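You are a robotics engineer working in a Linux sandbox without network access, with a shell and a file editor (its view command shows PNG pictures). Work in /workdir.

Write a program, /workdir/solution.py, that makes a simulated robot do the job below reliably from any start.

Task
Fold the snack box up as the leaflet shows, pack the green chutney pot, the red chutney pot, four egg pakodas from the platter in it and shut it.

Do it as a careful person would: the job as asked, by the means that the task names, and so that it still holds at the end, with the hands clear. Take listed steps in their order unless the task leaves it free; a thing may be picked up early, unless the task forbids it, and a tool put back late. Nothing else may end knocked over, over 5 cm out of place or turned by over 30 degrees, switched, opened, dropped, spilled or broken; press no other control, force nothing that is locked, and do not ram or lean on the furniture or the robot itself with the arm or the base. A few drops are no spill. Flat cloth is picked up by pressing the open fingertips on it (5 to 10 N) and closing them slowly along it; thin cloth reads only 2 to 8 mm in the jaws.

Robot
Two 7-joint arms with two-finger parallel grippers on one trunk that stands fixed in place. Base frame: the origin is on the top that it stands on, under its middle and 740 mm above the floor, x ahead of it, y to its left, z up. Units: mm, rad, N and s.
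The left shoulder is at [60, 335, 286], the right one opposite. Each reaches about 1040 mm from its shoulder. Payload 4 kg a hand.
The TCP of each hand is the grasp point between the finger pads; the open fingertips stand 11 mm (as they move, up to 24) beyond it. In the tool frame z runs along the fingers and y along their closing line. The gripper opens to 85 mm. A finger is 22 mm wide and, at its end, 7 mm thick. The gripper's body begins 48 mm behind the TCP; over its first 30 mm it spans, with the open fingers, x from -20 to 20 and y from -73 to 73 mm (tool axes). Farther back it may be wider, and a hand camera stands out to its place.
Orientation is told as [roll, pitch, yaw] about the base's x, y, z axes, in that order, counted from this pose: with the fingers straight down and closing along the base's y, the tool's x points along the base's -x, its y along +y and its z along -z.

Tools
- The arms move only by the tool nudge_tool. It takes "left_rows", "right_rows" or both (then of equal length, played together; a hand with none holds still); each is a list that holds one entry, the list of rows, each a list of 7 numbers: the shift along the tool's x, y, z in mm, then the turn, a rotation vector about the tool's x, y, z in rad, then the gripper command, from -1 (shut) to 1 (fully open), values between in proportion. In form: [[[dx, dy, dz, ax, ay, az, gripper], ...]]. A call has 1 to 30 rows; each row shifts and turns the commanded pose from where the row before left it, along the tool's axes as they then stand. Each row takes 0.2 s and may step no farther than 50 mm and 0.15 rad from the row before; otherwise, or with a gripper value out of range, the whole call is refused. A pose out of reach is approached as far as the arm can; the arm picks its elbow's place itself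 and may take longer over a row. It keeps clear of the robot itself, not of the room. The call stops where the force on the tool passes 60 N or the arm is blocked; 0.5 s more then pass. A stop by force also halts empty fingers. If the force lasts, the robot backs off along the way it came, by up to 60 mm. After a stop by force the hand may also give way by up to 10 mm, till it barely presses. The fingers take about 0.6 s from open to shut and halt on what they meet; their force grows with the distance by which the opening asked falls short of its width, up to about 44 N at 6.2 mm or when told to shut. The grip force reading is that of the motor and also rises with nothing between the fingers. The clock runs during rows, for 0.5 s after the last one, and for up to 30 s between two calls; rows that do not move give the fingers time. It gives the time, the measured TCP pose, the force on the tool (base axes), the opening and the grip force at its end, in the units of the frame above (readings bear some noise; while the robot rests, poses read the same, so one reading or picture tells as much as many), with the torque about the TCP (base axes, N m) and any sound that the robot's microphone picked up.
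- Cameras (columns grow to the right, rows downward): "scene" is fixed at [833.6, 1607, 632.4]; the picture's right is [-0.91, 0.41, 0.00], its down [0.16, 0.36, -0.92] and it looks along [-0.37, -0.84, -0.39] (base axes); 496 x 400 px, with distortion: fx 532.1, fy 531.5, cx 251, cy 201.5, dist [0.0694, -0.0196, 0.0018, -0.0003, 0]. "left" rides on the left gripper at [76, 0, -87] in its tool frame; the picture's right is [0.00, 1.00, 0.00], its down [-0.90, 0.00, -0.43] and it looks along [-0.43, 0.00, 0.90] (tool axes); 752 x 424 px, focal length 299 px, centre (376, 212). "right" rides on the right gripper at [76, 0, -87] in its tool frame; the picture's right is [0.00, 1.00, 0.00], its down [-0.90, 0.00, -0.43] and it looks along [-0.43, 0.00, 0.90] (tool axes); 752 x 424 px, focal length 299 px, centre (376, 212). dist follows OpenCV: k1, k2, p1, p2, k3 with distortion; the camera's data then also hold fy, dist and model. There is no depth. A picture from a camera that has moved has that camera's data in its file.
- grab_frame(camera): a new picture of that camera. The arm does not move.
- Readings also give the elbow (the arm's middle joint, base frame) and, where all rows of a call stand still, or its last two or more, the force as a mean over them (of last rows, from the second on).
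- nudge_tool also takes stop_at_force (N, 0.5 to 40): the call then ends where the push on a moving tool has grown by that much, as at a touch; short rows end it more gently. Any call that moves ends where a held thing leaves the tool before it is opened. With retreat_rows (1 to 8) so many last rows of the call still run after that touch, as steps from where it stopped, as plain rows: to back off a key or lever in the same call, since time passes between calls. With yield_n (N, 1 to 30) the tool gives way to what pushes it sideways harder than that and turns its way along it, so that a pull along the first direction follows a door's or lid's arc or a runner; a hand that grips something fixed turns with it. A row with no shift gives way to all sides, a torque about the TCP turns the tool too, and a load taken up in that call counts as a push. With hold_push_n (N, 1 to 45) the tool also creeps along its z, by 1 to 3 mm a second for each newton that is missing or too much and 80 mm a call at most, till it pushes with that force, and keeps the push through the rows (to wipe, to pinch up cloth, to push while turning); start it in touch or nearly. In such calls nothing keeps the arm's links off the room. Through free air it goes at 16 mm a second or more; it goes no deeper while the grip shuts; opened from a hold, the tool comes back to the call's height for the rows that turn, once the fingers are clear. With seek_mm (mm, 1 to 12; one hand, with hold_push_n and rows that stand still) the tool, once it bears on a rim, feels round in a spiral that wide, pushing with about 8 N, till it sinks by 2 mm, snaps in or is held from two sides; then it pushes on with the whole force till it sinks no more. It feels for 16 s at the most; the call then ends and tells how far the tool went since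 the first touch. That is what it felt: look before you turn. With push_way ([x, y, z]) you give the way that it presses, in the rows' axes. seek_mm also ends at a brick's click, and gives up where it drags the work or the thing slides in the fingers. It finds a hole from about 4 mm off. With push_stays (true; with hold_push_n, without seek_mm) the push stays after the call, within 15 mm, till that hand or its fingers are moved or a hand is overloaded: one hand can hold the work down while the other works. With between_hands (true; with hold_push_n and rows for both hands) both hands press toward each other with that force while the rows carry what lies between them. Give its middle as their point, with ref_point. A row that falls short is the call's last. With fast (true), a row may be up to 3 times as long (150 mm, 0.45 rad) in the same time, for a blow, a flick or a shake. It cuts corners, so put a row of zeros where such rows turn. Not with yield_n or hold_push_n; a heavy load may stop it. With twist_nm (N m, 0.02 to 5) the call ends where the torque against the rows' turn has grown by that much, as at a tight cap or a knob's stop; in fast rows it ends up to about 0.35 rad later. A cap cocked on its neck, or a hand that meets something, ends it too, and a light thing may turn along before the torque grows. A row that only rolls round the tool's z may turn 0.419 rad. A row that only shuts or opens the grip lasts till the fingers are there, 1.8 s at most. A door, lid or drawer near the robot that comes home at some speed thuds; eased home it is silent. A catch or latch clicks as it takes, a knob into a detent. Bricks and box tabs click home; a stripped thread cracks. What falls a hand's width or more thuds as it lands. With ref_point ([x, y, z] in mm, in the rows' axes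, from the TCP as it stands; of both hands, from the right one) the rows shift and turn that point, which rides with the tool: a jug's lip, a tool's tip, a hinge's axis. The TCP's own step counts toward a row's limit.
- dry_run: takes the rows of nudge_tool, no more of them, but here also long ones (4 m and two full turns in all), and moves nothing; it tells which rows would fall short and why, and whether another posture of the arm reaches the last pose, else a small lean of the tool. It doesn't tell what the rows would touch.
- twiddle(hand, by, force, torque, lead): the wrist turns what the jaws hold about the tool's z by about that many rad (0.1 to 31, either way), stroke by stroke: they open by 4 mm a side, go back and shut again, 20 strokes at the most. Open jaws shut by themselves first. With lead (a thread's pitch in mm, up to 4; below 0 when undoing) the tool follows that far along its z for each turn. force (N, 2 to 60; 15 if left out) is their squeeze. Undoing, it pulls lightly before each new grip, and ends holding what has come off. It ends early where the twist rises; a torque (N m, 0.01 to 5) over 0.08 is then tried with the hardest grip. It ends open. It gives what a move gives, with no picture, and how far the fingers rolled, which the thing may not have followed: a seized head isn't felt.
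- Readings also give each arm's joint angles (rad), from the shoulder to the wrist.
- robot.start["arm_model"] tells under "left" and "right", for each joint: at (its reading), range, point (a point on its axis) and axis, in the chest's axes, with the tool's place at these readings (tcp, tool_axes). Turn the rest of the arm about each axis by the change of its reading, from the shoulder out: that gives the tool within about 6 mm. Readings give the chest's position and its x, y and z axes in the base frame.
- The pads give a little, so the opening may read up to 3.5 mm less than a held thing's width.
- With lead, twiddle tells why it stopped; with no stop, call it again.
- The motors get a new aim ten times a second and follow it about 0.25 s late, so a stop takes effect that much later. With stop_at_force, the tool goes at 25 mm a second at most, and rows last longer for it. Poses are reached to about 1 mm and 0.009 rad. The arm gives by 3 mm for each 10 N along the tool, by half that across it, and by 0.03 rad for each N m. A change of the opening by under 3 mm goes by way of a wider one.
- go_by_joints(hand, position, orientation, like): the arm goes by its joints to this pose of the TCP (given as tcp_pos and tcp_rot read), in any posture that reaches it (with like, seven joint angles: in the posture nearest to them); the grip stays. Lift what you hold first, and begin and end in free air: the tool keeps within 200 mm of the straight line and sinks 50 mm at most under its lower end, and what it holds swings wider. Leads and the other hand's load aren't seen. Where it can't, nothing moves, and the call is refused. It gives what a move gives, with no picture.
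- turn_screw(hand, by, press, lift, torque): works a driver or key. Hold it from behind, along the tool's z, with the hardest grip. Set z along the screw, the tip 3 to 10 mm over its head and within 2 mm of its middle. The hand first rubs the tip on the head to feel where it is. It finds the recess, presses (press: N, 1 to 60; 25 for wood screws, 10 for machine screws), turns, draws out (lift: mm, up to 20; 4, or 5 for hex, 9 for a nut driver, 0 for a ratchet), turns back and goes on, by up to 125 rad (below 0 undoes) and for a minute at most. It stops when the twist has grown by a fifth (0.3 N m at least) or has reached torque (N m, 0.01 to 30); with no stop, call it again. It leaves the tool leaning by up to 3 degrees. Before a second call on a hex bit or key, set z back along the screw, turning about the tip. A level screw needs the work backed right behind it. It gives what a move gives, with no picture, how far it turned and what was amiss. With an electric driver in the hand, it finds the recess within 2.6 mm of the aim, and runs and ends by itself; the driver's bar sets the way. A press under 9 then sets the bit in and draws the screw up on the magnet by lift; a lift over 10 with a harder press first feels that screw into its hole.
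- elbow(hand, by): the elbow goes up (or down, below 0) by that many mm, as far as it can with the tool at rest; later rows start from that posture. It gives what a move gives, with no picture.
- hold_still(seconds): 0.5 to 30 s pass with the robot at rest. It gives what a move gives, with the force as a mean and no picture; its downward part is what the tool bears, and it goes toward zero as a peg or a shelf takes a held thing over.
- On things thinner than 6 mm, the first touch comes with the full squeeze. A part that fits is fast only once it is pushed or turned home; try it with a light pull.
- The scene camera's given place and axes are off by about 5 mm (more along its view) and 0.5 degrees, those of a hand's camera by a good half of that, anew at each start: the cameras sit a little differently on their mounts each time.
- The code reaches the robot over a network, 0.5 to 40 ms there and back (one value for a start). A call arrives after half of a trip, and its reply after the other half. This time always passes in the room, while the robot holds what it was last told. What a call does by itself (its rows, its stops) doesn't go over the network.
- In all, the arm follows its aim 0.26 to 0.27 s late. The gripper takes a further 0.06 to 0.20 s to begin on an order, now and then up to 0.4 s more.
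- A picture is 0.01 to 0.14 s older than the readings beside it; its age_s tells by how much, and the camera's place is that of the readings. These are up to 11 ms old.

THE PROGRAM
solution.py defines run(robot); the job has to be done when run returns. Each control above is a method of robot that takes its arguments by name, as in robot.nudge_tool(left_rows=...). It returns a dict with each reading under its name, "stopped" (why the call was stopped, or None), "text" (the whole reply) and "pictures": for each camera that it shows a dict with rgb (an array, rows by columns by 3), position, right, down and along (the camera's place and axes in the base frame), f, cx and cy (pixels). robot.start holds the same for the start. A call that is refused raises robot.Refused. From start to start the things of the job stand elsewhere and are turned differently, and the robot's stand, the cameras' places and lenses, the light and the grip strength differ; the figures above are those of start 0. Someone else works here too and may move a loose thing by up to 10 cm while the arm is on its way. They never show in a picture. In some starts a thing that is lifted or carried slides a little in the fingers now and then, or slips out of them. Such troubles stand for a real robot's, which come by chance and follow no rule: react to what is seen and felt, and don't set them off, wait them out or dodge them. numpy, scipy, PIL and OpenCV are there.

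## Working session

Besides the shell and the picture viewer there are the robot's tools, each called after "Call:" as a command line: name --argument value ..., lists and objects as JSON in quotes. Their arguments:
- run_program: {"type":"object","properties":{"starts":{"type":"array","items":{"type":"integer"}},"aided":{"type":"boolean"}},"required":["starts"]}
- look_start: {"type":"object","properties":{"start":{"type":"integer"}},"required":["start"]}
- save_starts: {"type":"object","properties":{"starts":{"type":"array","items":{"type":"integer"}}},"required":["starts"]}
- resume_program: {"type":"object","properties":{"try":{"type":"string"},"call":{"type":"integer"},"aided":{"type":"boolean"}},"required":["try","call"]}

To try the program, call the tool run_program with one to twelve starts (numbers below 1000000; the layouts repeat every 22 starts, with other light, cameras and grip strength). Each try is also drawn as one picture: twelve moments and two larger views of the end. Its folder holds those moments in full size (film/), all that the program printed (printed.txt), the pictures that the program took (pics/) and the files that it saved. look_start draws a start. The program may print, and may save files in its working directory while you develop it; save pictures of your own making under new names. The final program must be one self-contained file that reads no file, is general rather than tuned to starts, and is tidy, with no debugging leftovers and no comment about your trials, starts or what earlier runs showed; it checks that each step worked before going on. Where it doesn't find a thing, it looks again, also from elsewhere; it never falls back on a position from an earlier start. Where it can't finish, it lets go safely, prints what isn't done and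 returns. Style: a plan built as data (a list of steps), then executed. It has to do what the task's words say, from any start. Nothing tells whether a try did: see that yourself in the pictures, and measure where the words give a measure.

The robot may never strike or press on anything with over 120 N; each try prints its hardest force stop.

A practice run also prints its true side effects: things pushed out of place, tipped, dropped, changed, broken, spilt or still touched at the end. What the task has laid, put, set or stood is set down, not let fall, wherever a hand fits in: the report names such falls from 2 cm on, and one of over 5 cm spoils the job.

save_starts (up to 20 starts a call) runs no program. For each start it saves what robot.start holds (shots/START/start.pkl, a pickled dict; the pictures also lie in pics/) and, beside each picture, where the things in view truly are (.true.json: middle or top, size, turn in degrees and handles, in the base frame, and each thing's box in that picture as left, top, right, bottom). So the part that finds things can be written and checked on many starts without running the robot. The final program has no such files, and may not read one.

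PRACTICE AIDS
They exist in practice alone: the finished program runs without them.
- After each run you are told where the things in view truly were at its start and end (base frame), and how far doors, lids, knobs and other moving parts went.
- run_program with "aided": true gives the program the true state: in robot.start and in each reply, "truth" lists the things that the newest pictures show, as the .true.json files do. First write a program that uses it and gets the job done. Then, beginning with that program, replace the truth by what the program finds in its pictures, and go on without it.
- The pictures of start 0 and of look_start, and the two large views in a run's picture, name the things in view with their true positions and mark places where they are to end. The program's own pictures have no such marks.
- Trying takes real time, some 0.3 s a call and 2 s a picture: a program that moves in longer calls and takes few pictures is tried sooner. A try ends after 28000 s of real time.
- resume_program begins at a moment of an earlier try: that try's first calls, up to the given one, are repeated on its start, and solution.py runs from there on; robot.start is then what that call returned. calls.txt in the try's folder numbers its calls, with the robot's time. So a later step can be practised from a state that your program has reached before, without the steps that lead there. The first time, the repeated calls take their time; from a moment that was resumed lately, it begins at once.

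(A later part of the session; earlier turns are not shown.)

```bash
cd /workdir; cat dev/parts/a_model.py dev/parts/b_strokes.py
```

```text
"""Folds the snack box, packs two chutney pots and four pakodas in it and shuts it.

Lengths are in mm and angles in degrees unless a name says otherwise. The box frame has its origin under the
middle of the box's floor, u toward the front wall, v toward the right wall and z up.
"""
import re
from contextlib import suppress
from dataclasses import dataclass, field, replace
from functools import lru_cache, partial
from itertools import groupby, product

import cv2
import numpy as np
from scipy import ndimage, optimize, sparse
from scipy.sparse import csgraph
from scipy.spatial import ConvexHull
from scipy.spatial.transform import Rotation

HANDS = ('left', 'right')
U, V, UP = np.eye(3)


class Trouble(Exception):
    """A step could not be done."""


def other(hand):
    return 'right' if hand == 'left' else 'left'


def sin(deg):
    return np.sin(np.radians(deg))


def cos(deg):
    return np.cos(np.radians(deg))


def unit(vector):
    return np.asarray(vector, float) / np.linalg.norm(vector, axis=-1, keepdims=True)


def level(azimuth):
    return np.array([cos(azimuth), sin(azimuth), 0.0])


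def wrap(deg):
    return (deg + 180) % 360 - 180


def turn(axis, deg):
    return Rotation.from_rotvec(np.radians(deg) * unit(axis)).as_matrix()


def tool_axes(z, x):
    """The tool's axes with the fingers along z and the camera as near to the side x as can be."""
    z = unit(z)
    x = unit(x - z * (z @ x))
    return np.column_stack([x, np.cross(z, x), z])


def pose(position, axes=np.eye(3)):
    matrix = np.eye(4)
    matrix[:3, :3], matrix[:3, 3] = axes, position
    return matrix


def flat_pose(x, y, heading):
    """Poses on the table; the arguments may be arrays of one shape."""
    zero = np.zeros(np.shape(heading))
    rows = [cos(heading), -sin(heading), zero, x, sin(heading), cos(heading), zero, y, zero, zero, zero + 1, zero,
            zero, zero, zero, zero + 1]
    return np.stack(rows, -1).reshape(*zero.shape, 4, 4)


def flat_place(matrix):
    return np.array([matrix[0, 3], matrix[1, 3], heading_of(matrix)])


def heading_of(matrix):
    return np.degrees(np.arctan2(matrix[1, 0], matrix[0, 0]))


def shifted(matrix, shift):
    return pose(shift) @ matrix


def carry(matrix, points):
    """Points [..., n, 3] given in the frames matrix [..., 4, 4], told in the outer frame."""
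    return points @ np.swapaxes(matrix[..., :3, :3], -1, -2) + matrix[..., None, :3, 3]


# ---------------------------------------------------------------- the blank

CARD = 3.2


@dataclass(frozen=True)
class Panel:
    parent: str
    hinge: np.ndarray       # middle of the crease, on the flat blank
    out: np.ndarray         # the way from the crease across the panel
    width: float
    outline: np.ndarray     # corners at half the card's thickness


def make_panels():
    def panel(parent, hinge, out, outline):
        outline = np.array([[u, v, CARD / 2] for u, v in outline])
        hinge = np.array([*hinge, CARD / 2])
        return Panel(parent, hinge, out, ((outline - hinge) @ out).max(), outline)

    def strip(parent, start, end, half_start, half_end):
        corners = [(start, -half_start), (end, -half_end), (end, half_end), (start, half_start)]
        return panel(parent, (start, 0), np.sign(end - start) * U, corners)

    panels = {'floor': strip('', -91.4, 91.4, 86.5, 86.5),
              'front wall': strip('floor', 91.4, 144.5, 86.5, 86.5),
              'wall top': strip('front wall', 144.5, 151.3, 82.5, 82.5),
              'inner wall': strip('wall top', 151.3, 201, 82, 80.5),
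              'back wall': strip('floor', -91.4, -145, 86.5, 86.5),
              'lid': strip('back wall', -145, -317, 81.5, 81.5),
              'lid flap': strip('lid', -317, -362, 75, 66)}
    wall = [(-88, 86.5), (88, 86.5), (88, 139.5), (-88, 139.5)]
    ear = [(88, 88.5), (147, 88.5), (147, 128), (128, 137.5), (88, 137.5)]
    wing = [(-151, 81.5), (-155, 95), (-165, 108), (-180, 119), (-200, 126.5), (-293, 126.5), (-310, 81.5)]
    for side, sv in (('left', -1), ('right', 1)):
        panels[f'{side} wall'] = panel('floor', (0, 86.5 * sv), sv * V, [(u, v * sv) for u, v in wall])
        panels[f'{side} wing'] = panel('lid', (-246, 81.5 * sv), sv * V, [(u, v * sv) for u, v in wing])
        for end, su in (('front', 1), ('back', -1)):
            corners = [(u * su, v * sv) for u, v in ear]
            panels[f'{side} {end} ear'] = panel(f'{side} wall', (88 * su, 113 * sv), su * U, corners)
    return panels


PANELS = make_panels()


@lru_cache(4000)
def crease_move(name, angle):
    panel = PANELS[name]
    axes = turn(np.cross(panel.out, UP), angle)
    return pose(panel.hinge - axes @ panel.hinge, axes)


def panel_frames(angles):
    """For each panel, the move that takes it from the flat blank to where the crease angles put it."""
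    frames = {'floor': np.eye(4)}
    for name, panel in PANELS.items():
        if panel.parent:
            frames[name] = frames[panel.parent] @ crease_move(name, angles.get(name, 0))
    return frames


def family(name):
    """A panel and all that hang on it."""
    return {name}.union(*(family(child) for child, panel in PANELS.items() if panel.parent == name))


def card_gap(centres, radii, angles, skip=()):
    """The least gap between spheres [..., n] in the box frame and the panels that stand off the table."""
    gap = np.full(centres.shape[:-2], 99.0)
    for name, frame in panel_frames(angles).items():
        outline = PANELS[name].outline
        if name not in skip and carry(frame, outline)[:, 2].max() > 8:
            local = carry(np.linalg.inv(frame), centres)
            distance = np.linalg.norm(local - np.clip(local, outline.min(0), outline.max(0)), axis=-1)
            gap = np.minimum(gap, (distance - radii).min(-1) - CARD / 2)
    return gap


def card_points(angles, names=PANELS, step=22):
    """Points along the edges and the middle lines of panels, in the box frame."""
    points, frames = [], panel_frames(angles)
    for name in names:
        corners = carry(frames[name], PANELS[name].outline)
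        lines = list(zip(corners, np.roll(corners, -1, 0)))
        if PANELS[name].width > 100:
            lines += [(corners[0], corners[2]), (corners[1], corners[3])]
        points += [np.linspace(start, end, int(np.linalg.norm(end - start) / step) + 1, endpoint=False)
                   for start, end in lines]
    return np.vstack(points)


# ---------------------------------------------------------------- the robot

SHOULDER = {'left': np.array([60.0, 330, 286]), 'right': np.array([60.0, -330, 286])}
JOINT_SIGNS = {'left': np.array([-1, 1, 1, 1, 1, 1, 1]), 'right': np.array([1, 1, -1, 1, -1, 1, -1])}
ELBOW_SWIVEL = {'left': 0.0, 'right': 0.0}     # how far each arm keeps its elbow from the top
UPPER_ARM, FOREARM, WRIST = 420.8, 314.4, 309.5
FULL_OPENING = 85.0
FINGER_HALF_WIDTH, FINGER_THICKNESS = 11.0, 7.0
GIVE_ALONG, GIVE_ACROSS = 0.3, 0.62     # mm that the fingertip gives for each newton
HALF_TURN = np.diag([-1.0, -1, 1])
ARM_RADII = np.array([58.0, 58, 62, 52, 52])
HAND_RADII = np.array([11.0, 13, 18, 22, 20] * 2 + [42, 42, 30, 22, 48, 46, 58])
STAND = np.array([[x, y, z, r] for x, y, z, r in
                  [(0, 0, 25, 52), (42, 0, 60, 36), (-60, 0, 60, 42), (-130, 0, 860, 85)]
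                  + [(-0.22 * z, 0, z, 38) for z in range(120, 800, 60)]
                  + [(60, y, z, 50) for y in (-330, 330) for z in (20, 70, 120, 170)]
                  + [(60, y, z, 66) for y in (-330, 330) for z in (230, 286)]], float)


def fingertip(opening):
    """How far the fingertips stand beyond the TCP."""
    return np.sqrt(57.06 ** 2 - (opening / 2 - 6.5) ** 2) - 33.36


def hand_spheres(opening):
    """Centres, in the tool frame, of the spheres of HAND_RADII: fingers, body, camera and wrist."""
    half, tip = opening / 2, fingertip(opening)
    finger = [(half + 3, tip - 11), (half + 6, tip - 32), (half + 17, tip - 52), (40 + half / 4, -66),
              (half / 2 + 8, -38)]
    return np.array([(0, side * y, z) for side in (-1, 1) for y, z in finger]
                    + [(0, 0, -85), (0, 0, -125), (78, 0, -97), (48, 0, -122), (0, 0, -178), (0, 0, -240),
                       (0, 0, -WRIST)], float)


def yaw_pitch(yaw, pitch):
    cy, sy, cp, sp = np.cos(yaw), np.sin(yaw), np.cos(pitch), np.sin(pitch)
    rows = [cy * cp, -sy, cy * sp, sy * cp, cy, sy * sp, -sp, 0 * sp, cp]
    return np.stack(rows, -1).reshape(*np.shape(yaw), 3, 3)


def arm_plane(hand, swing, rise):
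    """Axes with z from the shoulder to the wrist and the elbow toward -x."""
    return yaw_pitch(swing, np.pi / 2 - rise) @ turn(UP, ELBOW_SWIVEL[hand])


def elbow_angles(span):
    """The angles (rad) that the upper arm and the forearm make with the line from shoulder to wrist."""
    span = np.clip(span, 120, UPPER_ARM + FOREARM - 0.1)
    return (np.arccos((span ** 2 + UPPER_ARM ** 2 - FOREARM ** 2) / (2 * span * UPPER_ARM)),
            np.arccos((span ** 2 + FOREARM ** 2 - UPPER_ARM ** 2) / (2 * span * FOREARM)))


def posture_for(hand, tool):
    """The wrist's swing, rise and span from the shoulder and its three joint angles (rad, mm) at the tool poses,
    and the room in mm that is left to the arm's limits."""
    wrist = tool[..., :3, 3] - WRIST * tool[..., :3, 2] - SHOULDER[hand]
    span, out = np.linalg.norm(wrist, axis=-1), np.linalg.norm(wrist[..., :2], axis=-1)
    swing, rise = np.arctan2(wrist[..., 1], wrist[..., 0]), np.arctan2(wrist[..., 2], out)
    forearm = arm_plane(hand, swing, rise) @ yaw_pitch(0 * span, elbow_angles(span)[1])
    rest = np.swapaxes(forearm, -1, -2) @ tool[..., :3, :3] @ HALF_TURN
    twist = np.arctan2(rest[..., 1, 2], rest[..., 0, 2])
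    bend = np.arccos(np.clip(rest[..., 2, 2], -1, 1))
    roll = np.arctan2(rest[..., 2, 1], -rest[..., 2, 0])
    spare = np.min([2.9 - abs(swing), 2.5 - abs(twist), bend - 0.15, 2.0 - bend, 2.9 - abs(roll)], 0)
    room = np.min([span - 250, 726 - span, out - 200, 150 * spare], 0)
    return np.stack([swing, rise, span, twist, bend, roll], -1), room


def tool_for(hand, posture):
    swing, rise, span, twist, bend, roll = np.moveaxis(posture, -1, 0)
    plane = arm_plane(hand, swing, rise)
    forearm = plane @ yaw_pitch(0 * span, elbow_angles(span)[1])
    axes = forearm @ yaw_pitch(twist, bend) @ yaw_pitch(roll, 0 * roll) @ HALF_TURN
    tool = np.zeros((*np.shape(swing), 4, 4))
    tool[..., :3, :3], tool[..., 3, 3] = axes, 1
    tool[..., :3, 3] = SHOULDER[hand] + span[..., None] * plane[..., 2] + WRIST * axes[..., 2]
    return tool


def arm_spheres(hand, posture):
    """Centres of the spheres of ARM_RADII, along the upper arm and the forearm."""
    plane, span = arm_plane(hand, posture[..., 0], posture[..., 1]), posture[..., 2:3]
    angle = elbow_angles(span)[0]
    elbow = UPPER_ARM * (np.cos(angle) * plane[..., 2] - np.sin(angle) * plane[..., 0])
    forearm = span * plane[..., 2] - elbow
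    return SHOULDER[hand] + np.stack([0.36 * elbow, 0.68 * elbow, elbow, elbow + 0.35 * forearm,
                                      elbow + 0.68 * forearm], -2)


def highest_elbow(hand, posture):
    slope = posture[..., 1] + elbow_angles(posture[..., 2])[0]
    return SHOULDER[hand] + UPPER_ARM * yaw_pitch(posture[..., 0], -slope)[..., 0]


def sphere_gap(first, first_radii, second, second_radii):
    """The least gap between two sets of spheres [..., n, 3] and [..., m, 3]."""
    squares = ((first ** 2).sum(-1)[..., :, None] + (second ** 2).sum(-1)[..., None, :]
               - 2 * first @ np.swapaxes(second, -1, -2))
    return (np.sqrt(np.maximum(squares, 0)) - np.reshape(first_radii, (-1, 1)) - second_radii).min((-1, -2))


# ---------------------------------------------------------------- the things around the box

PLATTER = np.array([82.5, 125.0, 12.0])     # half width, half length, height
FOOD_HEIGHT = 27.0
LEAFLET = np.array([210.0, 96.5, 265.0])    # half length, half depth, height; its face leans back by 30 degrees
MAP_SPAN, MAP_STEP = 1200, 4
HEADROOM = 745.0                            # shelves may hang this low on the leaflet's side of the table
BACKROOM = 190.0                            # and a wall may stand this near behind the leaflet's middle


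@dataclass
class Room:
    leaflet: np.ndarray
    platter: np.ndarray
    table: np.ndarray           # half planes that bound a part of the table known to be there
    platter_height: float = PLATTER[2] + FOOD_HEIGHT
    maps: tuple = field(default=None, init=False)

    def loose_gap(self, centres, radii):
        """The least gap between spheres and the leaflet or the platter with its food."""
        x, y, z = np.moveaxis(carry(np.linalg.inv(self.leaflet), centres), -1, 0)
        face = z * sin(30) - (y + LEAFLET[1]) * cos(30)
        section = np.max([face, y - LEAFLET[1], z - LEAFLET[2]], 0)
        ends = abs(x) - LEAFLET[0]
        leaflet = np.where((section > 0) & (ends > 0), np.hypot(section, ends), np.maximum(section, ends))
        beyond = abs(carry(np.linalg.inv(self.platter), centres)) - [*PLATTER[:2], self.platter_height]
        platter = np.linalg.norm(np.maximum(beyond, 0), axis=-1) + np.minimum(beyond.max(-1), 0)
        return (np.minimum(leaflet, platter) - radii).min(-1)

    def depth(self, points):
        """How far points lie behind the middle of the leaflet."""
        return carry(np.linalg.inv(self.leaflet), points)[..., 1]

    def freedom(self, hand, tool, spheres):
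        """The room, in mm, that an arm has at these tool poses, and the centres of all its spheres."""
        posture, room = posture_for(hand, tool)
        grip, arm = carry(tool, spheres), arm_spheres(hand, posture)
        whole, radii = np.concatenate([grip, arm], -2), np.r_[HAND_RADII, ARM_RADII]
        tops = np.stack([highest_elbow(hand, posture), grip[..., -1, :]], -2)
        overhead = np.maximum(HEADROOM - ARM_RADII.max() - tops[..., 2], -200 - self.depth(tops)).min(-1)
        behind = (BACKROOM - HAND_RADII - self.depth(grip)).min(-1)
        room = np.min([room, overhead, behind, self.loose_gap(whole, radii) - 8,
                       sphere_gap(grip, HAND_RADII, STAND[:, :3], STAND[:, 3]) - 10], 0)
        return room, whole

    def on_table(self, points):
        """How far the outermost of the points lies inside the known table."""
        return -(points[..., :2] @ self.table[:, :2].T + self.table[:, 2]).max((-1, -2))

    def card_room(self, places, flat, raised):
        """The least gap that points of the card have to the things on the table, with the box at each of some
        places. Card that lies flat can pass under the robot's stand."""
        if self.maps is None:
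            axis = np.arange(-MAP_SPAN, MAP_SPAN + 1, MAP_STEP)
            spots = np.stack(np.meshgrid(axis, axis, [0.0], indexing='ij'), -1)
            loose = self.loose_gap(spots, 0)
            feet = STAND[STAND[:, 2] < 200]
            stand = (np.linalg.norm(spots[..., :2] - feet[:, :2], axis=-1) - feet[:, 3]).min(-1)
            self.maps = loose, np.minimum(loose, stand)
< truncated lines 345-449 >
...s = carry(self.keys, self.spheres)
        gap = np.min([card_gap(centres, HAND_RADII, angles, skip).min(-1) for angles in states], 0)
        return self.only((gap > 3) & ((centres[..., 10:, 2] - HAND_RADII[10:]).min((-1, -2)) > 12))


def flap_choices(name, corners, places):
    """The shut fingers work on a flap with their narrow side; the hand may lean along the crease only."""
    panel = PANELS[name]
    crease = np.cross(panel.out, UP)
    paths, costs, spots = [], [], []
    for along, lean, side in product(places, (0, -12, 12, -24, 24, -34, 34, -44, 44), (1, -1)):
        axes = tool_axes(-cos(lean) * UP - sin(lean) * crease, side * panel.out)
        paths.append(corner_path(panel, along, axes, corners))
        costs.append(lean_cost(lean) + 0.03 * abs(along))
        spots.append(panel.hinge @ crease + along)
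    return Choices(np.array(paths), np.zeros(len(corners)), np.array(costs), np.array(spots))


def ear_choices(name, angles, until, upright):
    """The fingers pinch an ear and turn it in. They keep its wall at the angle upright meanwhile, since the
    ear's lower edge would jam on the card below if the wall leant inward."""
    wall, start = PANELS[name].parent, angles.get(name, 0)
    su, sv = np.sign(PANELS[name].hinge[:2])
    #           wall angle, ear angle, rise, opening
    moments = [(angles[wall], start, rise, opening) for rise, opening in ((40, 36), (15, 36), (0, 36), (0, 36), (0, 0),
                                                                          (0, 0), (0, 0))]
    moments += [(upright, angle, 0, 0) for angle in np.linspace(start, until, int(until - start) // 8 + 2)]
    moments += [(upright, until - 25, 0, 0), (89, until - 50, 0, 0), (89, 80, 0, 0), (89, 80, 0, 24), (89, 80, 12, 24),
                (89, 80, 42, 24)]
    frames = [shifted(panel_frames({wall: tilt, name: angle})[name], rise * UP) for tilt, angle, rise, _ in moments]
    paths, costs = [], []
    for lean, side in product((0, -12, 12, -24, 24), (1, -1)):
        axes = tool_axes(-cos(lean) * sv * V - sin(lean) * U, side * U)
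        paths.append(frames @ tip_pose([122 * su, 128 * sv, CARD / 2] + 12 * axes[:, 2], axes))
        costs.append(0.25 * abs(lean))
    return Choices(np.array(paths), np.array([moment[3] for moment in moments], float), np.array(costs))


#          u and z of the outer fingertip, opening, tilt
ROLLING = [(150, 72, 56, 30), (150, 50, 56, 30), (150, 34, 56, 30), (135, 34, 56, 30), (120, 37, 53, 30),
           (105, 40, 49, 30), (93, 42, 45, 30), (92, 42, 41, 22), (92, 42, 38, 14), (92, 41, 35, 6), (92, 38, 32, 0),
           (92, 34, 28, 0), (92, 30, 24, 0), (92, 27, 20, 0), (92, 25, 16, 0), (93, 24, 12, 0), (93, 24, 12, 0)]


def roll_choices():
    """The outer finger takes the front wall upright and backs it; the inner one rolls the inner wall down."""
    paths, costs = [], []
    for v, lean, side in product((0, -22, 22, -44, 44), (0, -12, 12, -24, 24), (1, -1)):
        axes = tool_axes(-cos(lean) * UP - sin(lean) * V, side * V)
        paths.append([tip_pose([u, v, z] - turn(V, tilt) @ U * opening / 2, turn(V, tilt) @ axes, opening)
                      for u, z, opening, tilt in ROLLING])
        costs.append(0.2 * abs(lean) + 0.03 * abs(v))
    return Choices(np.array(paths), np.array([moment[2] for moment in ROLLING], float), np.array(costs))


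def locking_choices():
    """The shut fingers hold the floor while the inner wall is rolled, then press on the wall's top."""
    paths, costs = [], []
    for u, v, lean, side in product((-10, -45), (-64, -42, 42, 64), (0, -12, 12, -22, 22, -32, 32), (1, -1)):
        axes = tool_axes(-cos(lean) * UP - sin(lean) * V, side * V)
        tips = [(u, 0.5 * v, CARD)] * (len(ROLLING) - 1) + [(87, v, 60)]
        paths.append([tip_pose(tip + tip_reach(axes, UP) * UP, axes) for tip in tips])
        costs.append(0.2 * abs(lean))
    return Choices(np.array(paths), np.zeros(len(ROLLING)), np.array(costs))


def raising_choices():
    """The fingers pinch a wing near the lid's hinge and lift by it, so that the back wall's crease gives first.
    The pinch is light enough for the wing to turn in it."""
    #          back wall, rise, opening
    moments = [(0, rise, 30) for rise in (45, 15, 0, 0)] + [(0, 0, LIGHT_PINCH)] * 3
    moments += [(wall, 0, LIGHT_PINCH) for wall in (*range(6, 85, 6), 88, 76, 64, 52)]
    moments += [(52, rise, 30) for rise in (0, 0, 20, 50)]
    paths, costs = [], []
    for sv, start, side in product((1, -1), (-5, -18), (1, -1)):
        path, top = [], 0
        for wall, rise, _ in moments:
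            top = max(top, wall)
            frame = panel_frames({'back wall': wall, 'lid': -top / 15})['lid']
            axes = turn(V, start + 0.4 * wall) @ tool_axes(-UP, side * U)
            pivot = carry(frame, np.array([[-215, 81.5 * sv, 32 + rise]]))[0]
            path.append(tip_pose(pivot + 14 * axes[:, 2], axes))
        paths.append(path)
        costs.append(0.1 * abs(start))
    return Choices(np.array(paths), np.array([moment[2] for moment in moments], float), np.array(costs))


# While the lid is shut: its angle, and the u and z of the other hand's inner corner, which tucks the flap in.
TUCKING = [(56, 92, 74), (56, 112, 76), (56, 130, 80), (61, 130, 96), (66, 130, 112), (70, 124, 124), (70, 106, 116),
           (70, 99, 101), (70, 95, 94), (70, 90, 89), (70, 84, 86), (70, 77, 84), (71, 71, 82), (73, 69, 77),
           (76, 69, 72), (79, 70, 68), (79, 80, 69), (79, 96, 72), (80, 115, 85), (84, 130, 105), (88, 135, 110),
           (91, 135, 110), (93, 135, 110)]


def shutting_choices():
    """The shut fingers come under the lid's edge from behind and lead it up. They bear on it near its hinge while
    the wings go in, which keeps the back wall upright, and press it home."""
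    #        back wall, lid, distance from the lid's hinge
    stages = [(72, 8, 148), (80, 10, 135), (86, 14, 112), (89, 19, 92)]
    stages += [(89, lid, min(60 + lid, 118)) for lid in (*range(24, 57, 4), *(lid for lid, _, _ in TUCKING))]
    paths, costs = [], []
    for v, tilt, lean, side in product((0, -25, 25), (15, 25), (0, -12, 12, -24, 24), (1, -1)):
        axes = turn(-V, tilt) @ tool_axes(-cos(lean) * UP - sin(lean) * V, side * U)
        down, ahead = turn(-V, tilt) @ -UP, turn(-V, tilt) @ U
        tips = []
        for wall in np.linspace(16, 82 - tilt, 10):
            edge = carry(panel_frames({'back wall': wall, 'lid': wall / 9})['lid'], np.array([[-318.6, v, 0]]))[0]
            tips.append(edge + (28 - wall / 10 - tip_reach(axes, down)) * down - FINGER_HALF_WIDTH * ahead)
        tips = [tips[0] + [-36, 0, 90], tips[0] + [-18, 0, 0]] + tips
        for wall, lid, along in stages:
            frame = panel_frames({'back wall': wall, 'lid': lid})['lid']
            inward = frame[:3, 2]
            tips.append(carry(frame, np.array([[-145 - along, v, 0]]))[0] - tip_reach(axes, inward) * inward)
        tips += [tips[-1] + rise * UP for rise in (8, 20, 50)]
        paths.append([tip_pose(tip, axes) for tip in tips])
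        costs.append(0.15 * abs(lean) + 0.03 * abs(v) + 0.1 * tilt)
    return Choices(np.array(paths), np.zeros(len(paths[0])), np.array(costs))


def tucking_choices(count):
    """The shut fingers hold the box by the front wall's top, then go round the lid's flap and tuck it in."""
    paths, costs = [], []
    for v, lean in product((0, -30, 30), (0, -12, 12, -24, 24)):
        axes = turn(V, 24) @ tool_axes(-cos(lean) * UP - sin(lean) * V, U)
        corner = [tip_reach(axes, U), v, tip_reach(axes, UP) - 9]
        tips = [np.add([u, 0, z - 4], corner) for _, u, z in TUCKING + TUCKING[-1:] * 3]
        tips = [np.array([96, v, 53 + 7 * abs(sin(lean))])] * (count - len(tips)) + tips
        paths.append([tip_pose(tip, axes) for tip in tips])
        costs.append(0.2 * abs(lean) + 0.03 * abs(v))
    return Choices(np.array(paths), np.zeros(count), np.array(costs))


def packing_choices(slots):
    """The fingers set food down at each of some points, closing across the box."""
    paths, costs = [], []
    for lean, side in product((0, -12, 12, -24, 24), (1, -1)):
        axes = turn(V, lean) @ tool_axes(-UP, side * U)
        paths.append([pose(slot + 13 * UP - (13.5 - 9 * abs(sin(lean))) * axes[:, 2], axes) for slot in slots])
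        costs.append(0.4 * abs(lean))
    return Choices(np.array(paths), np.full(len(slots), 56.0), np.array(costs))


def sliding_grips(angles, depth):
    """Ways to pinch one of the standing walls from above, to slide the box by it. With no wall up yet, the open
    fingertips press on the floor instead."""
    spots = [([u, 86.5 * sv, 54.6], U) for side, sv in (('left', -1), ('right', 1)) for u in (-42, 42)
             if angles.get(f'{side} wall', 0) > 80]
    if angles.get('wall top', 0) > 80:
        spots += [([88, v, 56.5], V) for v in (-40, 40)]
    paths, costs = [], []
    for (spot, along), lean, side in product(spots, (0, -24, 24), (1, -1)):
        axes = tool_axes(-cos(lean) * UP - sin(lean) * along, side * along)
        paths.append([tip_pose(spot + rise * UP + depth * axes[:, 2], axes) for rise in (depth + 18, 0)])
        costs.append(0.15 * abs(lean))
    for u, azimuth, lean in product(() if spots else (-40, 40), range(0, 360, 90), (0, -20, 20)):
        axes = leaning(lean, azimuth, level(azimuth))
        paths.append([tip_pose([u, 0, CARD + tip_reach(axes, UP) + rise], axes, HOLD_OPENING) for rise in (20, 0)])
        costs.append(0.15 * abs(lean))
    ways = Choices(np.array(paths), np.full(2, PINCH_OPENING if spots else HOLD_OPENING), np.array(costs))
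    return ways.clear_of([angles], {'left wall', 'right wall', *family('front wall')} if spots else ())


def holding_choices(name='floor'):
    """Both fingertips press a panel on the table."""
    outline = PANELS[name].outline
    middle, half = outline.mean(0), np.ptp(outline, axis=0) / 2
    stances = [leaning(0, 0, level(camera)) for camera in range(0, 360, 45)]
    stances += [leaning(lean, azimuth, side * level(azimuth))
                for lean, azimuth, side in product((15, 28, 40), range(0, 360, 30), (1, -1))]
    paths, costs = [], []
    for du, dv, axes in product((-54, -27, 0, 27, 54), (-50, -25, 0, 25, 50), stances):
        if all(abs(d) + tip_reach(axes, way, HOLD_OPENING) < half @ way - 9 for d, way in ((du, U), (dv, V))):
            tip = middle + [du, dv, CARD / 2 + tip_reach(axes, UP)]
            paths.append([tip_pose(tip, axes, HOLD_OPENING)])
            costs.append(lean_cost(np.degrees(np.arccos(min(1, -axes[2, 2])))))
    return Choices(np.array(paths), np.array([HOLD_OPENING]), np.array(costs))


# ---------------------------------------------------------------- who does a stroke, and how

ENOUGH_ROOM = 22.0
BODY_RADII = np.r_[HAND_RADII, ARM_RADII]


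@dataclass
class Pick:
    score: float
    room: float
    hand: str
    work: int
    hold: int = None


class Stroke:
    """One hand's work on the box, with the other hand holding a panel down if one is named."""

    def __init__(self, work, hold=None, force=0.0, line=None, peak=None, dwell=0.0, hands=HANDS,
                 sweep=np.zeros((0, 3)), support=PANELS['floor'].outline * 0.7):
        """sweep are points of the card that need free room, support those that need the table under them."""
        self.work, self.hold, self.force, self.peak, self.dwell, self.hands = work, hold, force, peak, dwell, hands
        self.sweep, self.support = sweep, support
        if hold:
            worker, holder = (carry(ways.keys, ways.spheres) for ways in (work, hold))
            self.apart = np.array([sphere_gap(way, HAND_RADII, holder, HAND_RADII).min(-1) for way in worker]) - 8
            self.costs = self.work.costs[:, None] + self.hold.costs
            if line is not None:
                tips = carry(hold.keys[:, 0], fingertip(hold.openings[0]) * UP[None])[:, 0]
                offset = abs(self.work.along[:, None] - tips @ line)
                self.apart = np.where(offset < 32, self.apart, -99)
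                self.costs = self.costs + 0.15 * offset

    def card_room(self, room, places):
        return np.minimum(room.card_room(places, self.sweep[:0], self.sweep) - 4,
                          room.on_table(carry(places, self.support)))

    def promise(self, room, places):
        """A quick upper bound on the score at many places, from the wrists' reach alone."""
        def reach(hand, ways):
            wrists = ways.keys[..., :3, 3] - WRIST * ways.keys[..., :3, 2]
            shoulders = carry(np.linalg.inv(places), SHOULDER[hand][None])[:, 0]
            spans = np.sqrt((wrists ** 2).sum(-1)[..., None] - 2 * wrists @ shoulders.T + (shoulders ** 2).sum(-1))
            free = np.minimum(np.minimum(spans - 250, 726 - spans).min(1), ENOUGH_ROOM)
            return (free - ways.costs[:, None]).max(0, initial=-999)

        scores = [reach(hand, self.work) + (reach(other(hand), self.hold) - ENOUGH_ROOM if self.hold else 0)
                  for hand in self.hands]
        return np.max(scores, 0) + 3 * np.minimum(self.card_room(room, places), 0)

    def best(self, room, place, extra=None, beat=-np.inf):
        """The best choice of hands and stances with the box at a place, if its score beats the one given.
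        extra(hand, tools) adds a cost for getting to the first poses."""
        found = None
        if self.card_room(room, place) < 0:
            return None
        for hand in self.hands:
            tools = place @ self.work.keys
            free, body = room.freedom(hand, tools, self.work.spheres)
            free = np.minimum(free.min(-1), ENOUGH_ROOM)
            costs = extra(hand, tools[:, 0]) if extra else 0 * free
            if (free - self.work.costs - costs).max(initial=-np.inf) <= beat:
                continue
            if self.hold is None:
                scores = free - self.work.costs - costs
                work = int(scores.argmax())
                found, beat = Pick(scores[work], free[work], hand, work), scores[work]
                continue
            tools = place @ self.hold.keys
            hold_free, hold_body = room.freedom(other(hand), tools, self.hold.spheres)
            costs = self.costs + costs[:, None] + (extra(other(hand), tools[:, 0]) if extra else 0)
            free = np.minimum(np.minimum(free[:, None], hold_free.min(-1)), self.apart)
            scores = free - costs + 3 * np.minimum(free, 0)
            order = np.argsort(-scores, axis=None)[:400]
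            for work, hold in zip(*np.unravel_index(order, scores.shape)):
                if scores[work, hold] <= beat:
                    break
                gap = min(free[work, hold],
                          sphere_gap(body[work], BODY_RADII, hold_body[hold], BODY_RADII).min() - 8)
                score = gap - costs[work, hold] + 3 * min(gap, 0)
                if score > beat:
                    found, beat = Pick(score, gap, hand, work, hold), score
        return found
```

```bash
cd /workdir; tail -8 dev/parts/a_model.py; sed -n 1,105p dev/parts/b_strokes.py
```

```text
            stand = (np.linalg.norm(spots[..., :2] - feet[:, :2], axis=-1) - feet[:, 3]).min(-1)
            self.maps = loose, np.minimum(loose, stand)
        gaps = []
        for points, clearance in zip((flat, raised), self.maps):
            cells = np.rint(carry(places, points)[..., :2] / MAP_STEP)
            cells = np.clip(cells.astype(int) + MAP_SPAN // MAP_STEP, 0, len(clearance) - 1)
            gaps.append(clearance[cells[..., 0], cells[..., 1]].min(-1, initial=99))
        return np.minimum(*gaps)


# ---------------------------------------------------------------- strokes: hand paths in the box frame

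STRUT_FORCE = 17.0      # push along a flat flap that lets friction lift its edge
HOLD_OPENING, PINCH_OPENING, LIGHT_PINCH = 50.0, 32.0, 2.5
HOVER = 72.0            # fingertip height that clears the standing walls


def leaning(lean, azimuth, camera):
    """Tool axes with the wrist leant toward an azimuth and the camera toward the way given."""
    return tool_axes(-cos(lean) * UP - sin(lean) * level(azimuth), camera)


def lean_cost(lean):
    return 0.15 * abs(lean) + 0.6 * max(abs(lean) - 34, 0)


def tip_reach(axes, way, opening=0.0):
    """How far the corners of the fingertips stand out from their middle along a way."""
    return FINGER_HALF_WIDTH * abs(axes[:, 0] @ way) + (opening / 2 + FINGER_THICKNESS) * abs(axes[:, 1] @ way)


def tip_pose(tip, axes, opening=0.0):
    """The tool pose that puts the middle of the fingertips at a point."""
    return pose(tip - fingertip(opening) * axes[:, 2], axes)


def give(axes, force):
    """How far beyond the fingertip's place the aim has to lie for it to push with a force."""
    along = axes[:, 2] * (axes[:, 2] @ force)
    return GIVE_ALONG * along + GIVE_ACROSS * (force - along)


def corner_path(panel, along, axes, corners):
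    """Poses that lead the shut fingers' inner lower corner through (distance from the crease, height) pairs."""
    origin = panel.hinge * [1, 1, 0] + along * np.cross(panel.out, UP)
    offset = tip_reach(axes, panel.out) * panel.out + tip_reach(axes, UP) * UP
    return np.array([tip_pose(origin + d * panel.out + z * UP + offset, axes) for d, z in corners])


def lifting_corners(width, until, force=STRUT_FORCE, step=4.0):
    """The fingers come down beside a flat flap, bear on its edge and take it up by friction."""
    corners = [(width + 7, 30), (width + 7, 10), (width + 7, -1), (width + 2, -2), (width - 0.3 * force, -3.5)]
    for angle in np.arange(0, until + 0.1, step):
        corners.append(((width - GIVE_ACROSS * force) * cos(angle),
                        (width - GIVE_ALONG * force) * sin(angle) - 0.18 * force * cos(angle)))
    return corners


def face_corner(radius, angle):
    """A point on the outer face of a flap that stands at an angle."""
    return radius * cos(angle) + CARD / 2 * sin(angle), CARD / 2 + radius * sin(angle) - CARD / 2 * cos(angle)


def folding_corners(width, start, until):
    """Lifts a flap if it lies flat, bends it over by its outer face to an angle and lets it spring back."""
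    radius = width - 12
    if start < 30:
        corners = lifting_corners(width, 48)
        corners += [(width * cos(angle) - 4, height * radius) for angle, height in ((58, 0.82), (68, 0.86), (79, 0.93))]
    else:
        outside = width * cos(min(start, 90)) + 14
        corners = [(outside, width + 8), (outside, 0.6 * width * sin(start)), (6, 0.9 * radius)]
    corners += [face_corner(radius, angle) for angle in np.linspace(90, until, 9)]
    corners += [face_corner(radius, angle) for angle in np.linspace(until, 75, 5)[1:]]
    return corners + [(radius * cos(75) + 8, HOVER)]


def front_corners():
    """Lifts the front wall by the edge that the folded inner wall makes, and pushes it home against the ears."""
    corners = [(96, 40), (96, 4), (68, 1)] + lifting_corners(59.5, 48, 14)[3:]
    corners += [(59.5 * cos(angle) - 4, height * 41) for angle, height in ((58, 0.82), (68, 0.86), (79, 0.93))]
    corners += [face_corner(40, angle) for angle in (90, 96, 102, 102, 102, 85, 65, 45)]
    return corners + [(52, 26), (58, 40), (62, HOVER)]


@dataclass
class Choices:
    """Ways to do one hand's part of a stroke."""
    paths: np.ndarray       # [way, moment, 4, 4]
    openings: np.ndarray    # [moment]
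    costs: np.ndarray
    along: np.ndarray = None
    keys: np.ndarray = field(init=False)
    spheres: np.ndarray = field(init=False)

    def __post_init__(self):
        moments = np.unique(np.linspace(0, len(self.openings) - 1, 10).round().astype(int))
        self.keys = self.paths[:, moments]
        self.spheres = np.array([hand_spheres(opening) for opening in self.openings[moments]])

    def only(self, keep):
        return Choices(self.paths[keep], self.openings, self.costs[keep],
                       None if self.along is None else self.along[keep])

    def clear_of(self, states, skip=()):
        """The ways that keep the hand off the standing panels."""
        centres = carry(self.keys, self.spheres)
        gap = np.min([card_gap(centres, HAND_RADII, angles, skip).min(-1) for angles in states], 0)
        return self.only((gap > 3) & ((centres[..., 10:, 2] - HAND_RADII[10:]).min((-1, -2)) > 12))


def flap_choices(name, corners, places):
    """The shut fingers work on a flap with their narrow side; the hand may lean along the crease only."""
```

```bash
cd /workdir; cat dev/parts/c_motion.py dev/parts/d_slide.py dev/parts/e_sight.py
```

```text
# ---------------------------------------------------------------- moving the arms

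DOWN_POSE = np.diag([-1.0, 1, -1])


class Arms:
    """Sends rows to the robot and keeps track of what each hand was last told."""

    def __init__(self, robot):
        self.robot = robot
        self.reading = dict(robot.start)
        self.aim = {hand: self.tool(hand) for hand in HANDS}
        self.opening = {hand: min(self.reading[f'{hand}_opening'], FULL_OPENING) for hand in HANDS}
        self.pressing, self.heard = {}, []

    def tool(self, hand):
        axes = Rotation.from_euler('xyz', self.reading[f'{hand}_tcp_rot']).as_matrix() @ DOWN_POSE
        return pose(self.reading[f'{hand}_tcp_pos'], axes)

    def force(self, hand):
        return np.array(self.reading[f'{hand}_ft_force'])

    def width(self, hand):
        return self.reading[f'{hand}_opening']

    def squeeze(self, hand):
        return self.reading[f'{hand}_finger_force']

    def note(self, reply):
        self.reading.update(reply)
        self.heard += re.findall(r'\w+', reply.get('heard') or '')
        return reply

    def play(self, paths, openings=None, stride=40.0, swing=0.14, carrying=False, **options):
        """Leads the hands through equally many poses each; returns why the robot stopped, if it did. Card that
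        comes off the fingers ends the move only if something is being carried."""
        count = len(next(iter(paths.values())))
        openings = {hand: np.broadcast_to((openings or {}).get(hand, self.opening[hand]), count) for hand in paths}
        moment, hitches = 0, 0
        while moment < count:
            rows, aims, moments = self.make_rows(paths, openings, moment, stride, swing)
            reply = self.note(self.robot.nudge_tool(**{f'{hand}_rows': [rows[hand]] for hand in paths}, **options))
            stopped = reply['stopped']
            for hand in paths:
                self.aim[hand] = self.tool(hand) if stopped else aims[hand]
                self.opening[hand] = (rows[hand][-1][6] + 1) / 2 * FULL_OPENING
            if not stopped:
                moment = moments[-1]
            elif 'left the tool' in stopped and not carrying and hitches < 6:
                moment, hitches = moments[int(re.search(r'row (\d+)', stopped).group(1)) - 1], hitches + 1
            else:
                return stopped
        return None

    def make_rows(self, paths, openings, moment, stride, swing):
        """One call's rows from a moment of the paths on, the aims they end at and the moment due at each row."""
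        rows, aims, moments = {hand: [] for hand in paths}, {hand: self.aim[hand] for hand in paths}, [moment]
        while moment < len(next(iter(paths.values()))) and len(moments) <= 30:
            steps = {hand: np.linalg.inv(aims[hand]) @ path[moment] for hand, path in paths.items()}
            turns = {hand: Rotation.from_matrix(step[:3, :3]).as_rotvec() for hand, step in steps.items()}
            parts = 1 + int(max(max(np.linalg.norm(steps[hand][:3, 3]) / stride, np.linalg.norm(turns[hand]) / swing)
                                for hand in paths))
            for hand in paths:
                shift, twist = steps[hand][:3, 3] / parts, turns[hand] / parts
                grip = float(2 * openings[hand][moment] / FULL_OPENING - 1)
                rows[hand].append([*shift.tolist(), *twist.tolist(), grip])
                aims[hand] = aims[hand] @ pose(shift, Rotation.from_rotvec(twist).as_matrix())
            moment += parts == 1
            moments.append(moment)
        return rows, aims, moments

    def follow(self, paths, openings=None, **options):
        stopped = self.play(paths, openings, **options)
        if stopped:
            raise Trouble(f'the arm stopped: {stopped}')

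    def grip(self, hand, opening):
        self.follow({hand: [self.aim[hand]] * 4}, {hand: opening})

    def grasp(self, hand):
        """Shuts the fingers round a piece of food, no harder than it takes to carry it."""
        for opening in (42.5, 38, 34, 30, 24):
            self.grip(hand, opening)
            if self.squeeze(hand) > 11:
                return
        raise Trouble('the fingers have found no food')

    def holds_food(self, hand):
        return self.width(hand) > max(self.opening[hand] + 0.7, 24) and self.squeeze(hand) > 5

    def set_down(self, hand, put, unsure=16.0):
        """Lowers a piece till it stands, feeling for the last of the way; lets go of it and lifts the hand."""
        self.follow({hand: [shifted(put, unsure * UP)]}, carrying=True)
        self.play({hand: [shifted(put, rise * UP) for rise in (10, 5, 2, -1, -4)]}, stop_at_force=2.5, carrying=True)
        self.settle()
        self.follow({hand: [shifted(self.aim[hand], rise * UP) for rise in (0, 0, 0, 0, 20, 72)]},
                    {hand: self.width(hand) + 10})

    def press(self, hand, force):
        """Presses straight down and keeps the push up till the hand is moved."""
        axes = self.tool(hand)[:3, :3]
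        row = [0.0] * 6 + [2 * self.opening[hand] / FULL_OPENING - 1]
        self.note(self.robot.nudge_tool(**{f'{hand}_rows': [[row] * 5]}, hold_push_n=float(force), push_stays=True,
                                        push_way=(axes.T @ unit(give(axes, -UP))).tolist()))

    def wait(self, seconds):
        self.note(self.robot.hold_still(seconds=float(seconds)))

    def settle(self):
        """Takes the poses that free hands have reached as their aims."""
        for hand in HANDS:
            if hand not in self.pressing:
                self.aim[hand] = self.tool(hand)

    def raise_elbow(self, hand, tool):
        """Goes to a pose by the joints, into the elbow-up posture that the planning assumes. An upper arm that
        starts bent backward stays so, since it might meet a shelf on its way through the upright."""
        now = self.reading[f'{hand}_joint angles']
        backward = now[1] < 0
        ELBOW_SWIVEL[hand] = 78.0 * np.sign(now[2]) * JOINT_SIGNS[hand][2] * -1 if backward else 0.0
        posture = posture_for(hand, tool)[0]
        elbow = arm_spheres(hand, posture)[2] - SHOULDER[hand]
        swing, lift = np.arctan2(elbow[1], elbow[0]), np.arccos(elbow[2] / UPPER_ARM)
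        like = np.r_[swing, lift, 0, sum(elbow_angles(posture[2])), posture[3:]] * JOINT_SIGNS[hand]
        if backward:
            like[:3] = like[0] + np.copysign(np.pi, now[0]), -lift, np.copysign(1.75, now[2])
        angles = Rotation.from_matrix(tool[:3, :3] @ DOWN_POSE).as_euler('xyz')
        self.note(self.robot.go_by_joints(hand=hand, position=tool[:3, 3].tolist(), orientation=angles.tolist(),
                                          like=like.tolist()))
        self.settle()


SLOWNESS = np.array([2, 2, 0.004, 1, 1, 0.8])     # s for each unit of a posture's parts


def travel_time(hand, start, tools):
    """A rough time in s from one pose to others."""
    return (abs(posture_for(hand, tools)[0] - posture_for(hand, start)[0]) * SLOWNESS).max(-1)


class NoWay(Trouble):
    """The hands cannot get there."""


class Route:
    """Finds paths that keep the hands clear of everything. A state holds the postures of both arms."""

    def __init__(self, room, box, angles, openings, free_hands, carrying):
        self.room, self.to_box, self.angles = room, np.linalg.inv(box), angles
        self.spheres = {hand: hand_spheres(openings[hand]) for hand in HANDS}
        self.free_hands, self.carrying, self.needed = free_hands, carrying, 0

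    def gaps(self, states):
        bodies, found = [], []
        for hand, postures in zip(HANDS, np.swapaxes(states, 0, 1)):
            tools = tool_for(hand, postures)
            free, body = self.room.freedom(hand, tools, self.spheres[hand])
            bodies.append(body)
            if hand in self.free_hands:
                found += [free, card_gap(carry(self.to_box, body), BODY_RADII, self.angles) - 4,
                          (body[..., 2] - BODY_RADII).min(-1) - 20]
                if hand == self.carrying:
                    found.append(card_gap(carry(self.to_box @ tools, 13 * UP[None]), 22, self.angles))
        return np.array([*found, sphere_gap(bodies[0], BODY_RADII, bodies[1], BODY_RADII) - 8]).T

    @staticmethod
    def line(start, end, fineness=1):
        """The states after start, a row's time apart."""
        shift = max(np.linalg.norm(np.diff(tool_for(hand, np.array([start[n], end[n]]))[:, :3, 3], axis=0))
                    for n, hand in enumerate(HANDS))
        count = int(max((abs(end - start) * SLOWNESS).max() / 0.2, shift / 55)) + 1
        return np.linspace(start, end, fineness * count + 1)[1:]

    def advance(self, start, end):
        """The states on the line that can be reached, and whether these are all."""
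        states = self.line(start, end, 3)
        clear = np.logical_and.accumulate((self.gaps(states) >= self.needed).all(-1))
        return states[clear], clear[-1]

    def search(self, ends, movers, rng, tries):
        """Grows a tree of ways from either end till the two meet; gives the corners of the way found."""
        trees = [[[end]] for end in ends]
        for attempt in range(tries):
            grown, met = trees[attempt % 2], trees[1 - attempt % 2]
            spread = min(0.3 + attempt / 60, 1.3) * np.array([0.5, 0.2, 90, 0.25, 0.25, 0.5])
            aim = ends[0] + rng.uniform(0, 1, (2, 1)) * (ends[1] - ends[0]) + spread * rng.normal([0, 1, 0, 0, 1, 0], 1, (2, 6))
            way = self.nearest(grown, np.where(movers[:, None], aim, ends[0]))
            moved = movers & (rng.uniform(size=2) < 0.7) if movers.all() else movers
            states, _ = self.advance(way[-1], np.where(moved[:, None], aim, way[-1]))
            if len(states) > 3:
                grown.append(way + [states[-2]])
                rest = self.nearest(met, states[-2])
                if self.advance(states[-2], rest[-1])[1]:
                    return (grown[-1] + rest[::-1])[::-1 if attempt % 2 else 1]
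        return None

    @staticmethod
    def nearest(ways, state):
        return ways[int((((np.array([way[-1] for way in ways]) - state) * SLOWNESS) ** 2).sum((1, 2)).argmin())]

    def shorten(self, corners, rng):
        for _ in range(25):
            first, last = sorted(rng.uniform(0, len(corners) - 1, 2))
            cut = [corners[int(at)] + at % 1 * (corners[int(at) + 1] - corners[int(at)]) for at in (first, last)]
            if int(first) < int(last) and self.advance(*cut)[1]:
                corners = corners[:int(first) + 1] + cut + corners[int(last) + 1:]
        way, at = corners[:1], 0
        while at < len(corners) - 1:
            at = next((to for to in range(len(corners) - 1, at + 1, -1) if self.advance(corners[at], corners[to])[1]),
                      at + 1)
            way.append(corners[at])
        return way

    def plan(self, starts, goals, rng):
        """The paths to the goals. A free hand that has no goal moves only if it must let the other one pass."""
        ends = np.array([[posture_for(hand, tools[hand])[0] for hand in HANDS] for tools in (starts, starts | goals)])
        self.needed = np.minimum(self.gaps(ends).min(0) - 3, 0)
        corners = list(ends) if self.advance(*ends)[1] else None
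        for hands, tries in ((goals, 120), (self.free_hands, 700)):
            corners = corners or self.search(ends, np.array([hand in hands for hand in HANDS]), rng, tries)
        if corners is None:
            raise NoWay('there is no free way for the hands')
        if len(corners) > 2:
            corners = self.shorten(corners, rng)
        states = np.vstack([self.line(start, end) for start, end in zip(corners, corners[1:])])
        return {hand: tool_for(hand, states[:, n]) for n, hand in enumerate(HANDS)
                if hand in goals or np.ptp(states[:, n], axis=0).max() > 1e-6}


# ---------------------------------------------------------------- sliding the box to a better place

CELL = np.array([20.0, 20.0, 6.0])      # x, y and heading
CELL_RANGE = np.array([19, 19, 35])
CELL_COST = np.array([0.25, 0.25, 0.3])
GRIP_COST = 7.0
MISFIT = -40.0      # the score of a stroke for which the hands have no room


class Slides:
    """The places to which the box can be slid from where it is, with what it costs and the way there."""

    def __init__(self, room, box, angles, depth):
        self.room, self.grips = room, sliding_grips(angles, depth)
        points = card_points(angles)
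        raised = (points[:, 2] > 6) | (abs(points[:, :2]) < 92).all(1)
        self.flat, self.raised = points[~raised], points[raised]
        self.weight = np.array([[-20, -30, 0], [-20, 30, 0], [-20 if angles.get('back wall') else -100, 0, 0]])

        cells = np.stack(np.meshgrid(*(np.arange(-n, n + 1) for n in CELL_RANGE), indexing='ij'), -1)
        coords = flat_place(box) + cells * CELL
        near = room.on_table(flat_pose(*np.moveaxis(coords, -1, 0))[..., None, :3, 3]) > -60
        gaps = np.full(near.shape, -99.0)
        gaps[near] = np.concatenate([self.card_gap(flat_pose(*part.T))
                                     for part in np.array_split(coords[near], 40)])
        free = gaps > min(0, self.card_gap(box)) - 9
        self.coords, self.gaps = coords[free], gaps[free]
        self.places = flat_pose(*self.coords.T)
        count = len(self.coords)
        index = np.full(np.add(free.shape, 1), -1)
        index[:-1, :-1, :-1][free] = np.arange(count)
        stands = room.on_table(carry(self.places, self.weight)) > 10
        stands[index[tuple(CELL_RANGE)]] = True

        self.holds = list(product(HANDS, range(len(self.grips.costs))))
        edges = []
        for layer, (hand, grip) in enumerate(self.holds, 1):
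            spare = self.hand_room(hand, grip, self.places)
            held = np.r_[spare > 0, False]
            toll = 1 + 4 * np.clip(1 - np.minimum(spare, self.gaps) / 15, 0, 1) + 3 * np.maximum(-self.gaps, 0)
            for axis in range(3):
                beside = np.roll(index, -1, axis)[:-1, :-1, :-1][free]
                nodes = np.flatnonzero(held[:-1] & held[beside])
                edges.append([layer * count + nodes, layer * count + beside[nodes],
                              CELL_COST[axis] * np.maximum(toll[nodes], toll[beside[nodes]])])
            nodes = np.flatnonzero(held[:-1] & stands)
            edges.append([nodes, layer * count + nodes, (GRIP_COST + self.grips.costs[grip]) / 2 + 0 * nodes])
        starts, ends, costs = (np.concatenate(part) for part in zip(*edges))
        graph = sparse.csr_matrix((costs, (starts, ends)), shape=[count * (len(self.holds) + 1)] * 2)
        costs, self.previous = csgraph.dijkstra(graph, False, index[tuple(CELL_RANGE)], True)
        self.costs = costs[:count]

    def card_gap(self, places):
        return self.room.card_room(places, self.flat, self.raised) - 7

    def hand_room(self, hand, grip, places):
        tools = places @ self.grips.keys[grip, -1]
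        spans = np.linalg.norm(tools[:, :3, 3] - WRIST * tools[:, :3, 2] - SHOULDER[hand], axis=-1)
        spare = np.minimum(spans - 250, 726 - spans)
        spare[spare > 0] = self.room.freedom(hand, tools[spare > 0], self.grips.spheres[-1])[0]
        return spare - 3

    def best_for(self, due, later, tries=400):
        """The place that suits at least one of the strokes that are due, and all strokes as well as can be. Those
        for which there are few places count most."""
        strokes = due + later
        nodes = np.flatnonzero(np.isfinite(self.costs) & ((self.gaps > 1) | (self.costs == 0)))
        hopes = np.array([stroke.promise(self.room, self.places[nodes]) for stroke in strokes]).T
        hopes[hopes < -12] = MISFIT
        weights = np.r_[1 + 90 / (20 + (hopes[:, :len(due)] > MISFIT).sum(0)), 0.8 ** np.arange(1, len(later) + 1)]
        bounds = np.where(hopes[:, :len(due)].max(1) > MISFIT, hopes @ weights - 0.3 * self.costs[nodes], -np.inf)
        found, beat = None, -np.inf
        for attempt in range(tries):
            at = bounds.argmax() if attempt else self.costs[nodes].argmin()
            if attempt and bounds[at] <= beat + 2:
                break
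            scores = hopes[at].copy()
            for index in np.flatnonzero(scores > MISFIT):
                pick = strokes[index].best(self.room, self.places[nodes[at]])
                scores[index] = pick.score if pick and pick.room > 3 else MISFIT
                value = scores @ weights - 0.3 * self.costs[nodes[at]]
                if value < beat:
                    break
            else:
                if scores[:len(due)].max() > MISFIT:
                    found, beat = nodes[at], value
            apart = np.linalg.norm((self.coords[nodes] - self.coords[nodes[at]]) / CELL * [1, 1, 0.6], axis=1)
            bounds -= min((hopes[at] - scores) @ weights, 40) * 0.5 * np.exp(-(apart / 2) ** 2)
            bounds[at] = -np.inf
        return found

    def legs_to(self, node):
        """For each grip on the way to a place: the hand, the grip's poses and the places that the box passes."""
        chain = [node]
        while self.previous[chain[-1]] >= 0:
            chain.append(self.previous[chain[-1]])
        legs = []
        for layer, states in groupby(chain[::-1], lambda state: state // len(self.coords)):
            nodes = np.array(list(states)) % len(self.coords)
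            if layer:
                hand, grip = self.holds[layer - 1]
                legs.append((hand, self.grips.paths[grip], self.straighten(hand, grip, self.coords[nodes])))
        return legs

    def straighten(self, hand, grip, corners):
        def line(start, end):
            return np.linspace(start, end, int(np.abs((end - start) / CELL).max() * 2) + 2)[1:]

        def spare(coords):
            places = flat_pose(*coords.T)
            return min(self.card_gap(places).min(), self.hand_room(hand, grip, places).min(), 12)

        way, at = [corners[:1]], 0
        while at < len(corners) - 1:
            to = next((to for to in range(len(corners) - 1, at + 1, -1)
                       if spare(line(corners[at], corners[to])) > spare(corners[at:to + 1]) - 3), at + 1)
            way.append(line(corners[at], corners[to]))
            at = to
        return flat_pose(*np.vstack(way).T)


# ---------------------------------------------------------------- pictures

CAMERA_AT = np.array([76.0, 0, -87])
CAMERA_AXES = np.array([[0, 1, 0], [-0.903, 0, -0.43], [-0.43, 0, 0.903]]).T


class Picture:
    """A picture without distortion or colour cast, and where it was taken from."""

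    def __init__(self, camera, shot):
        self.camera = camera
        self.given = pose(shot['position'], Rotation.from_matrix(
            np.column_stack([shot['right'], shot['down'], shot['along']])).as_matrix())
        self.place = self.given
        self.lens = np.array([[shot['f'], 0, shot['cx']], [0, shot.get('fy', shot['f']), shot['cy']], [0, 0, 1.0]])
        rgb = np.asarray(shot['rgb'], np.float32)
        self.size = np.array(rgb.shape[1::-1])
        if shot.get('dist') is not None:
            maps = cv2.initUndistortRectifyMap(self.lens, np.array(shot['dist'], float), None, self.lens,
                                               tuple(self.size), cv2.CV_32FC1)
            rgb = cv2.remap(rgb, *maps, cv2.INTER_LINEAR)
        self.rgb = rgb

    def project(self, points):
        """Pixels of points in the base frame; those behind the camera land far outside."""
        local = (points - self.place[:3, 3]) @ self.place[:3, :3]
        return local[..., :2] / np.maximum(local[..., 2:], 1.0) * self.lens.diagonal()[:2] + self.lens[:2, 2]


CAMERA_POSE = pose(CAMERA_AT, Rotation.from_matrix(CAMERA_AXES).as_matrix())
HALF_VIEW = np.array([1.2, 0.67])       # tangents of a hand camera's half angles of view, less a margin


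def viewpoints(hand, target, distances):
    """Tool poses from which the camera sees a point beside the fingers, and what speaks against each."""
    toward = SHOULDER[hand] - target
    azimuth, tools, costs = np.degrees(np.arctan2(toward[1], toward[0])), [], []
    for distance, (lean, side), roll in product(distances, [(0, 0), *product((16, 30), range(0, 360, 60))], range(0, 360, 30)):
        sight = leaning(lean, azimuth + side, level(roll))
        axes = sight @ turn(V, 5)
        tools.append(pose(target - distance * sight[:, 2] - axes @ CAMERA_AT, axes))
        costs.append(0.12 * lean + 0.01 * distance)
    return np.array(tools), np.array(costs)


def hidden(eyes, points, centres, radii):
    """Whether spheres [..., m, 3] stand between cameras [..., 3] and points [n, 3]."""
    rays, centres = points - eyes[..., None, :], centres - eyes[..., None, :]
    lengths = np.linalg.norm(rays, axis=-1, keepdims=True)
    along = (rays / lengths) @ np.swapaxes(centres, -1, -2)
    return (((centres ** 2).sum(-1)[..., None, :] - along ** 2 < radii ** 2) & (along > 0) & (along < lengths)).any(-1)


def share_in_view(tools, points, opening):
    cameras = tools @ CAMERA_POSE
    local = carry(np.linalg.inv(cameras), points)
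    framed = (abs(local[..., :2]) < HALF_VIEW * local[..., 2:]).all(-1)
    eyes = cameras[:, :3, 3]
    framed &= ~hidden(eyes, points, carry(tools, hand_spheres(opening)[:11]), HAND_RADII[:11] + 3)
    framed &= ~hidden(eyes, points, STAND[:, :3], STAND[:, 3])
    return framed.mean(-1)
```

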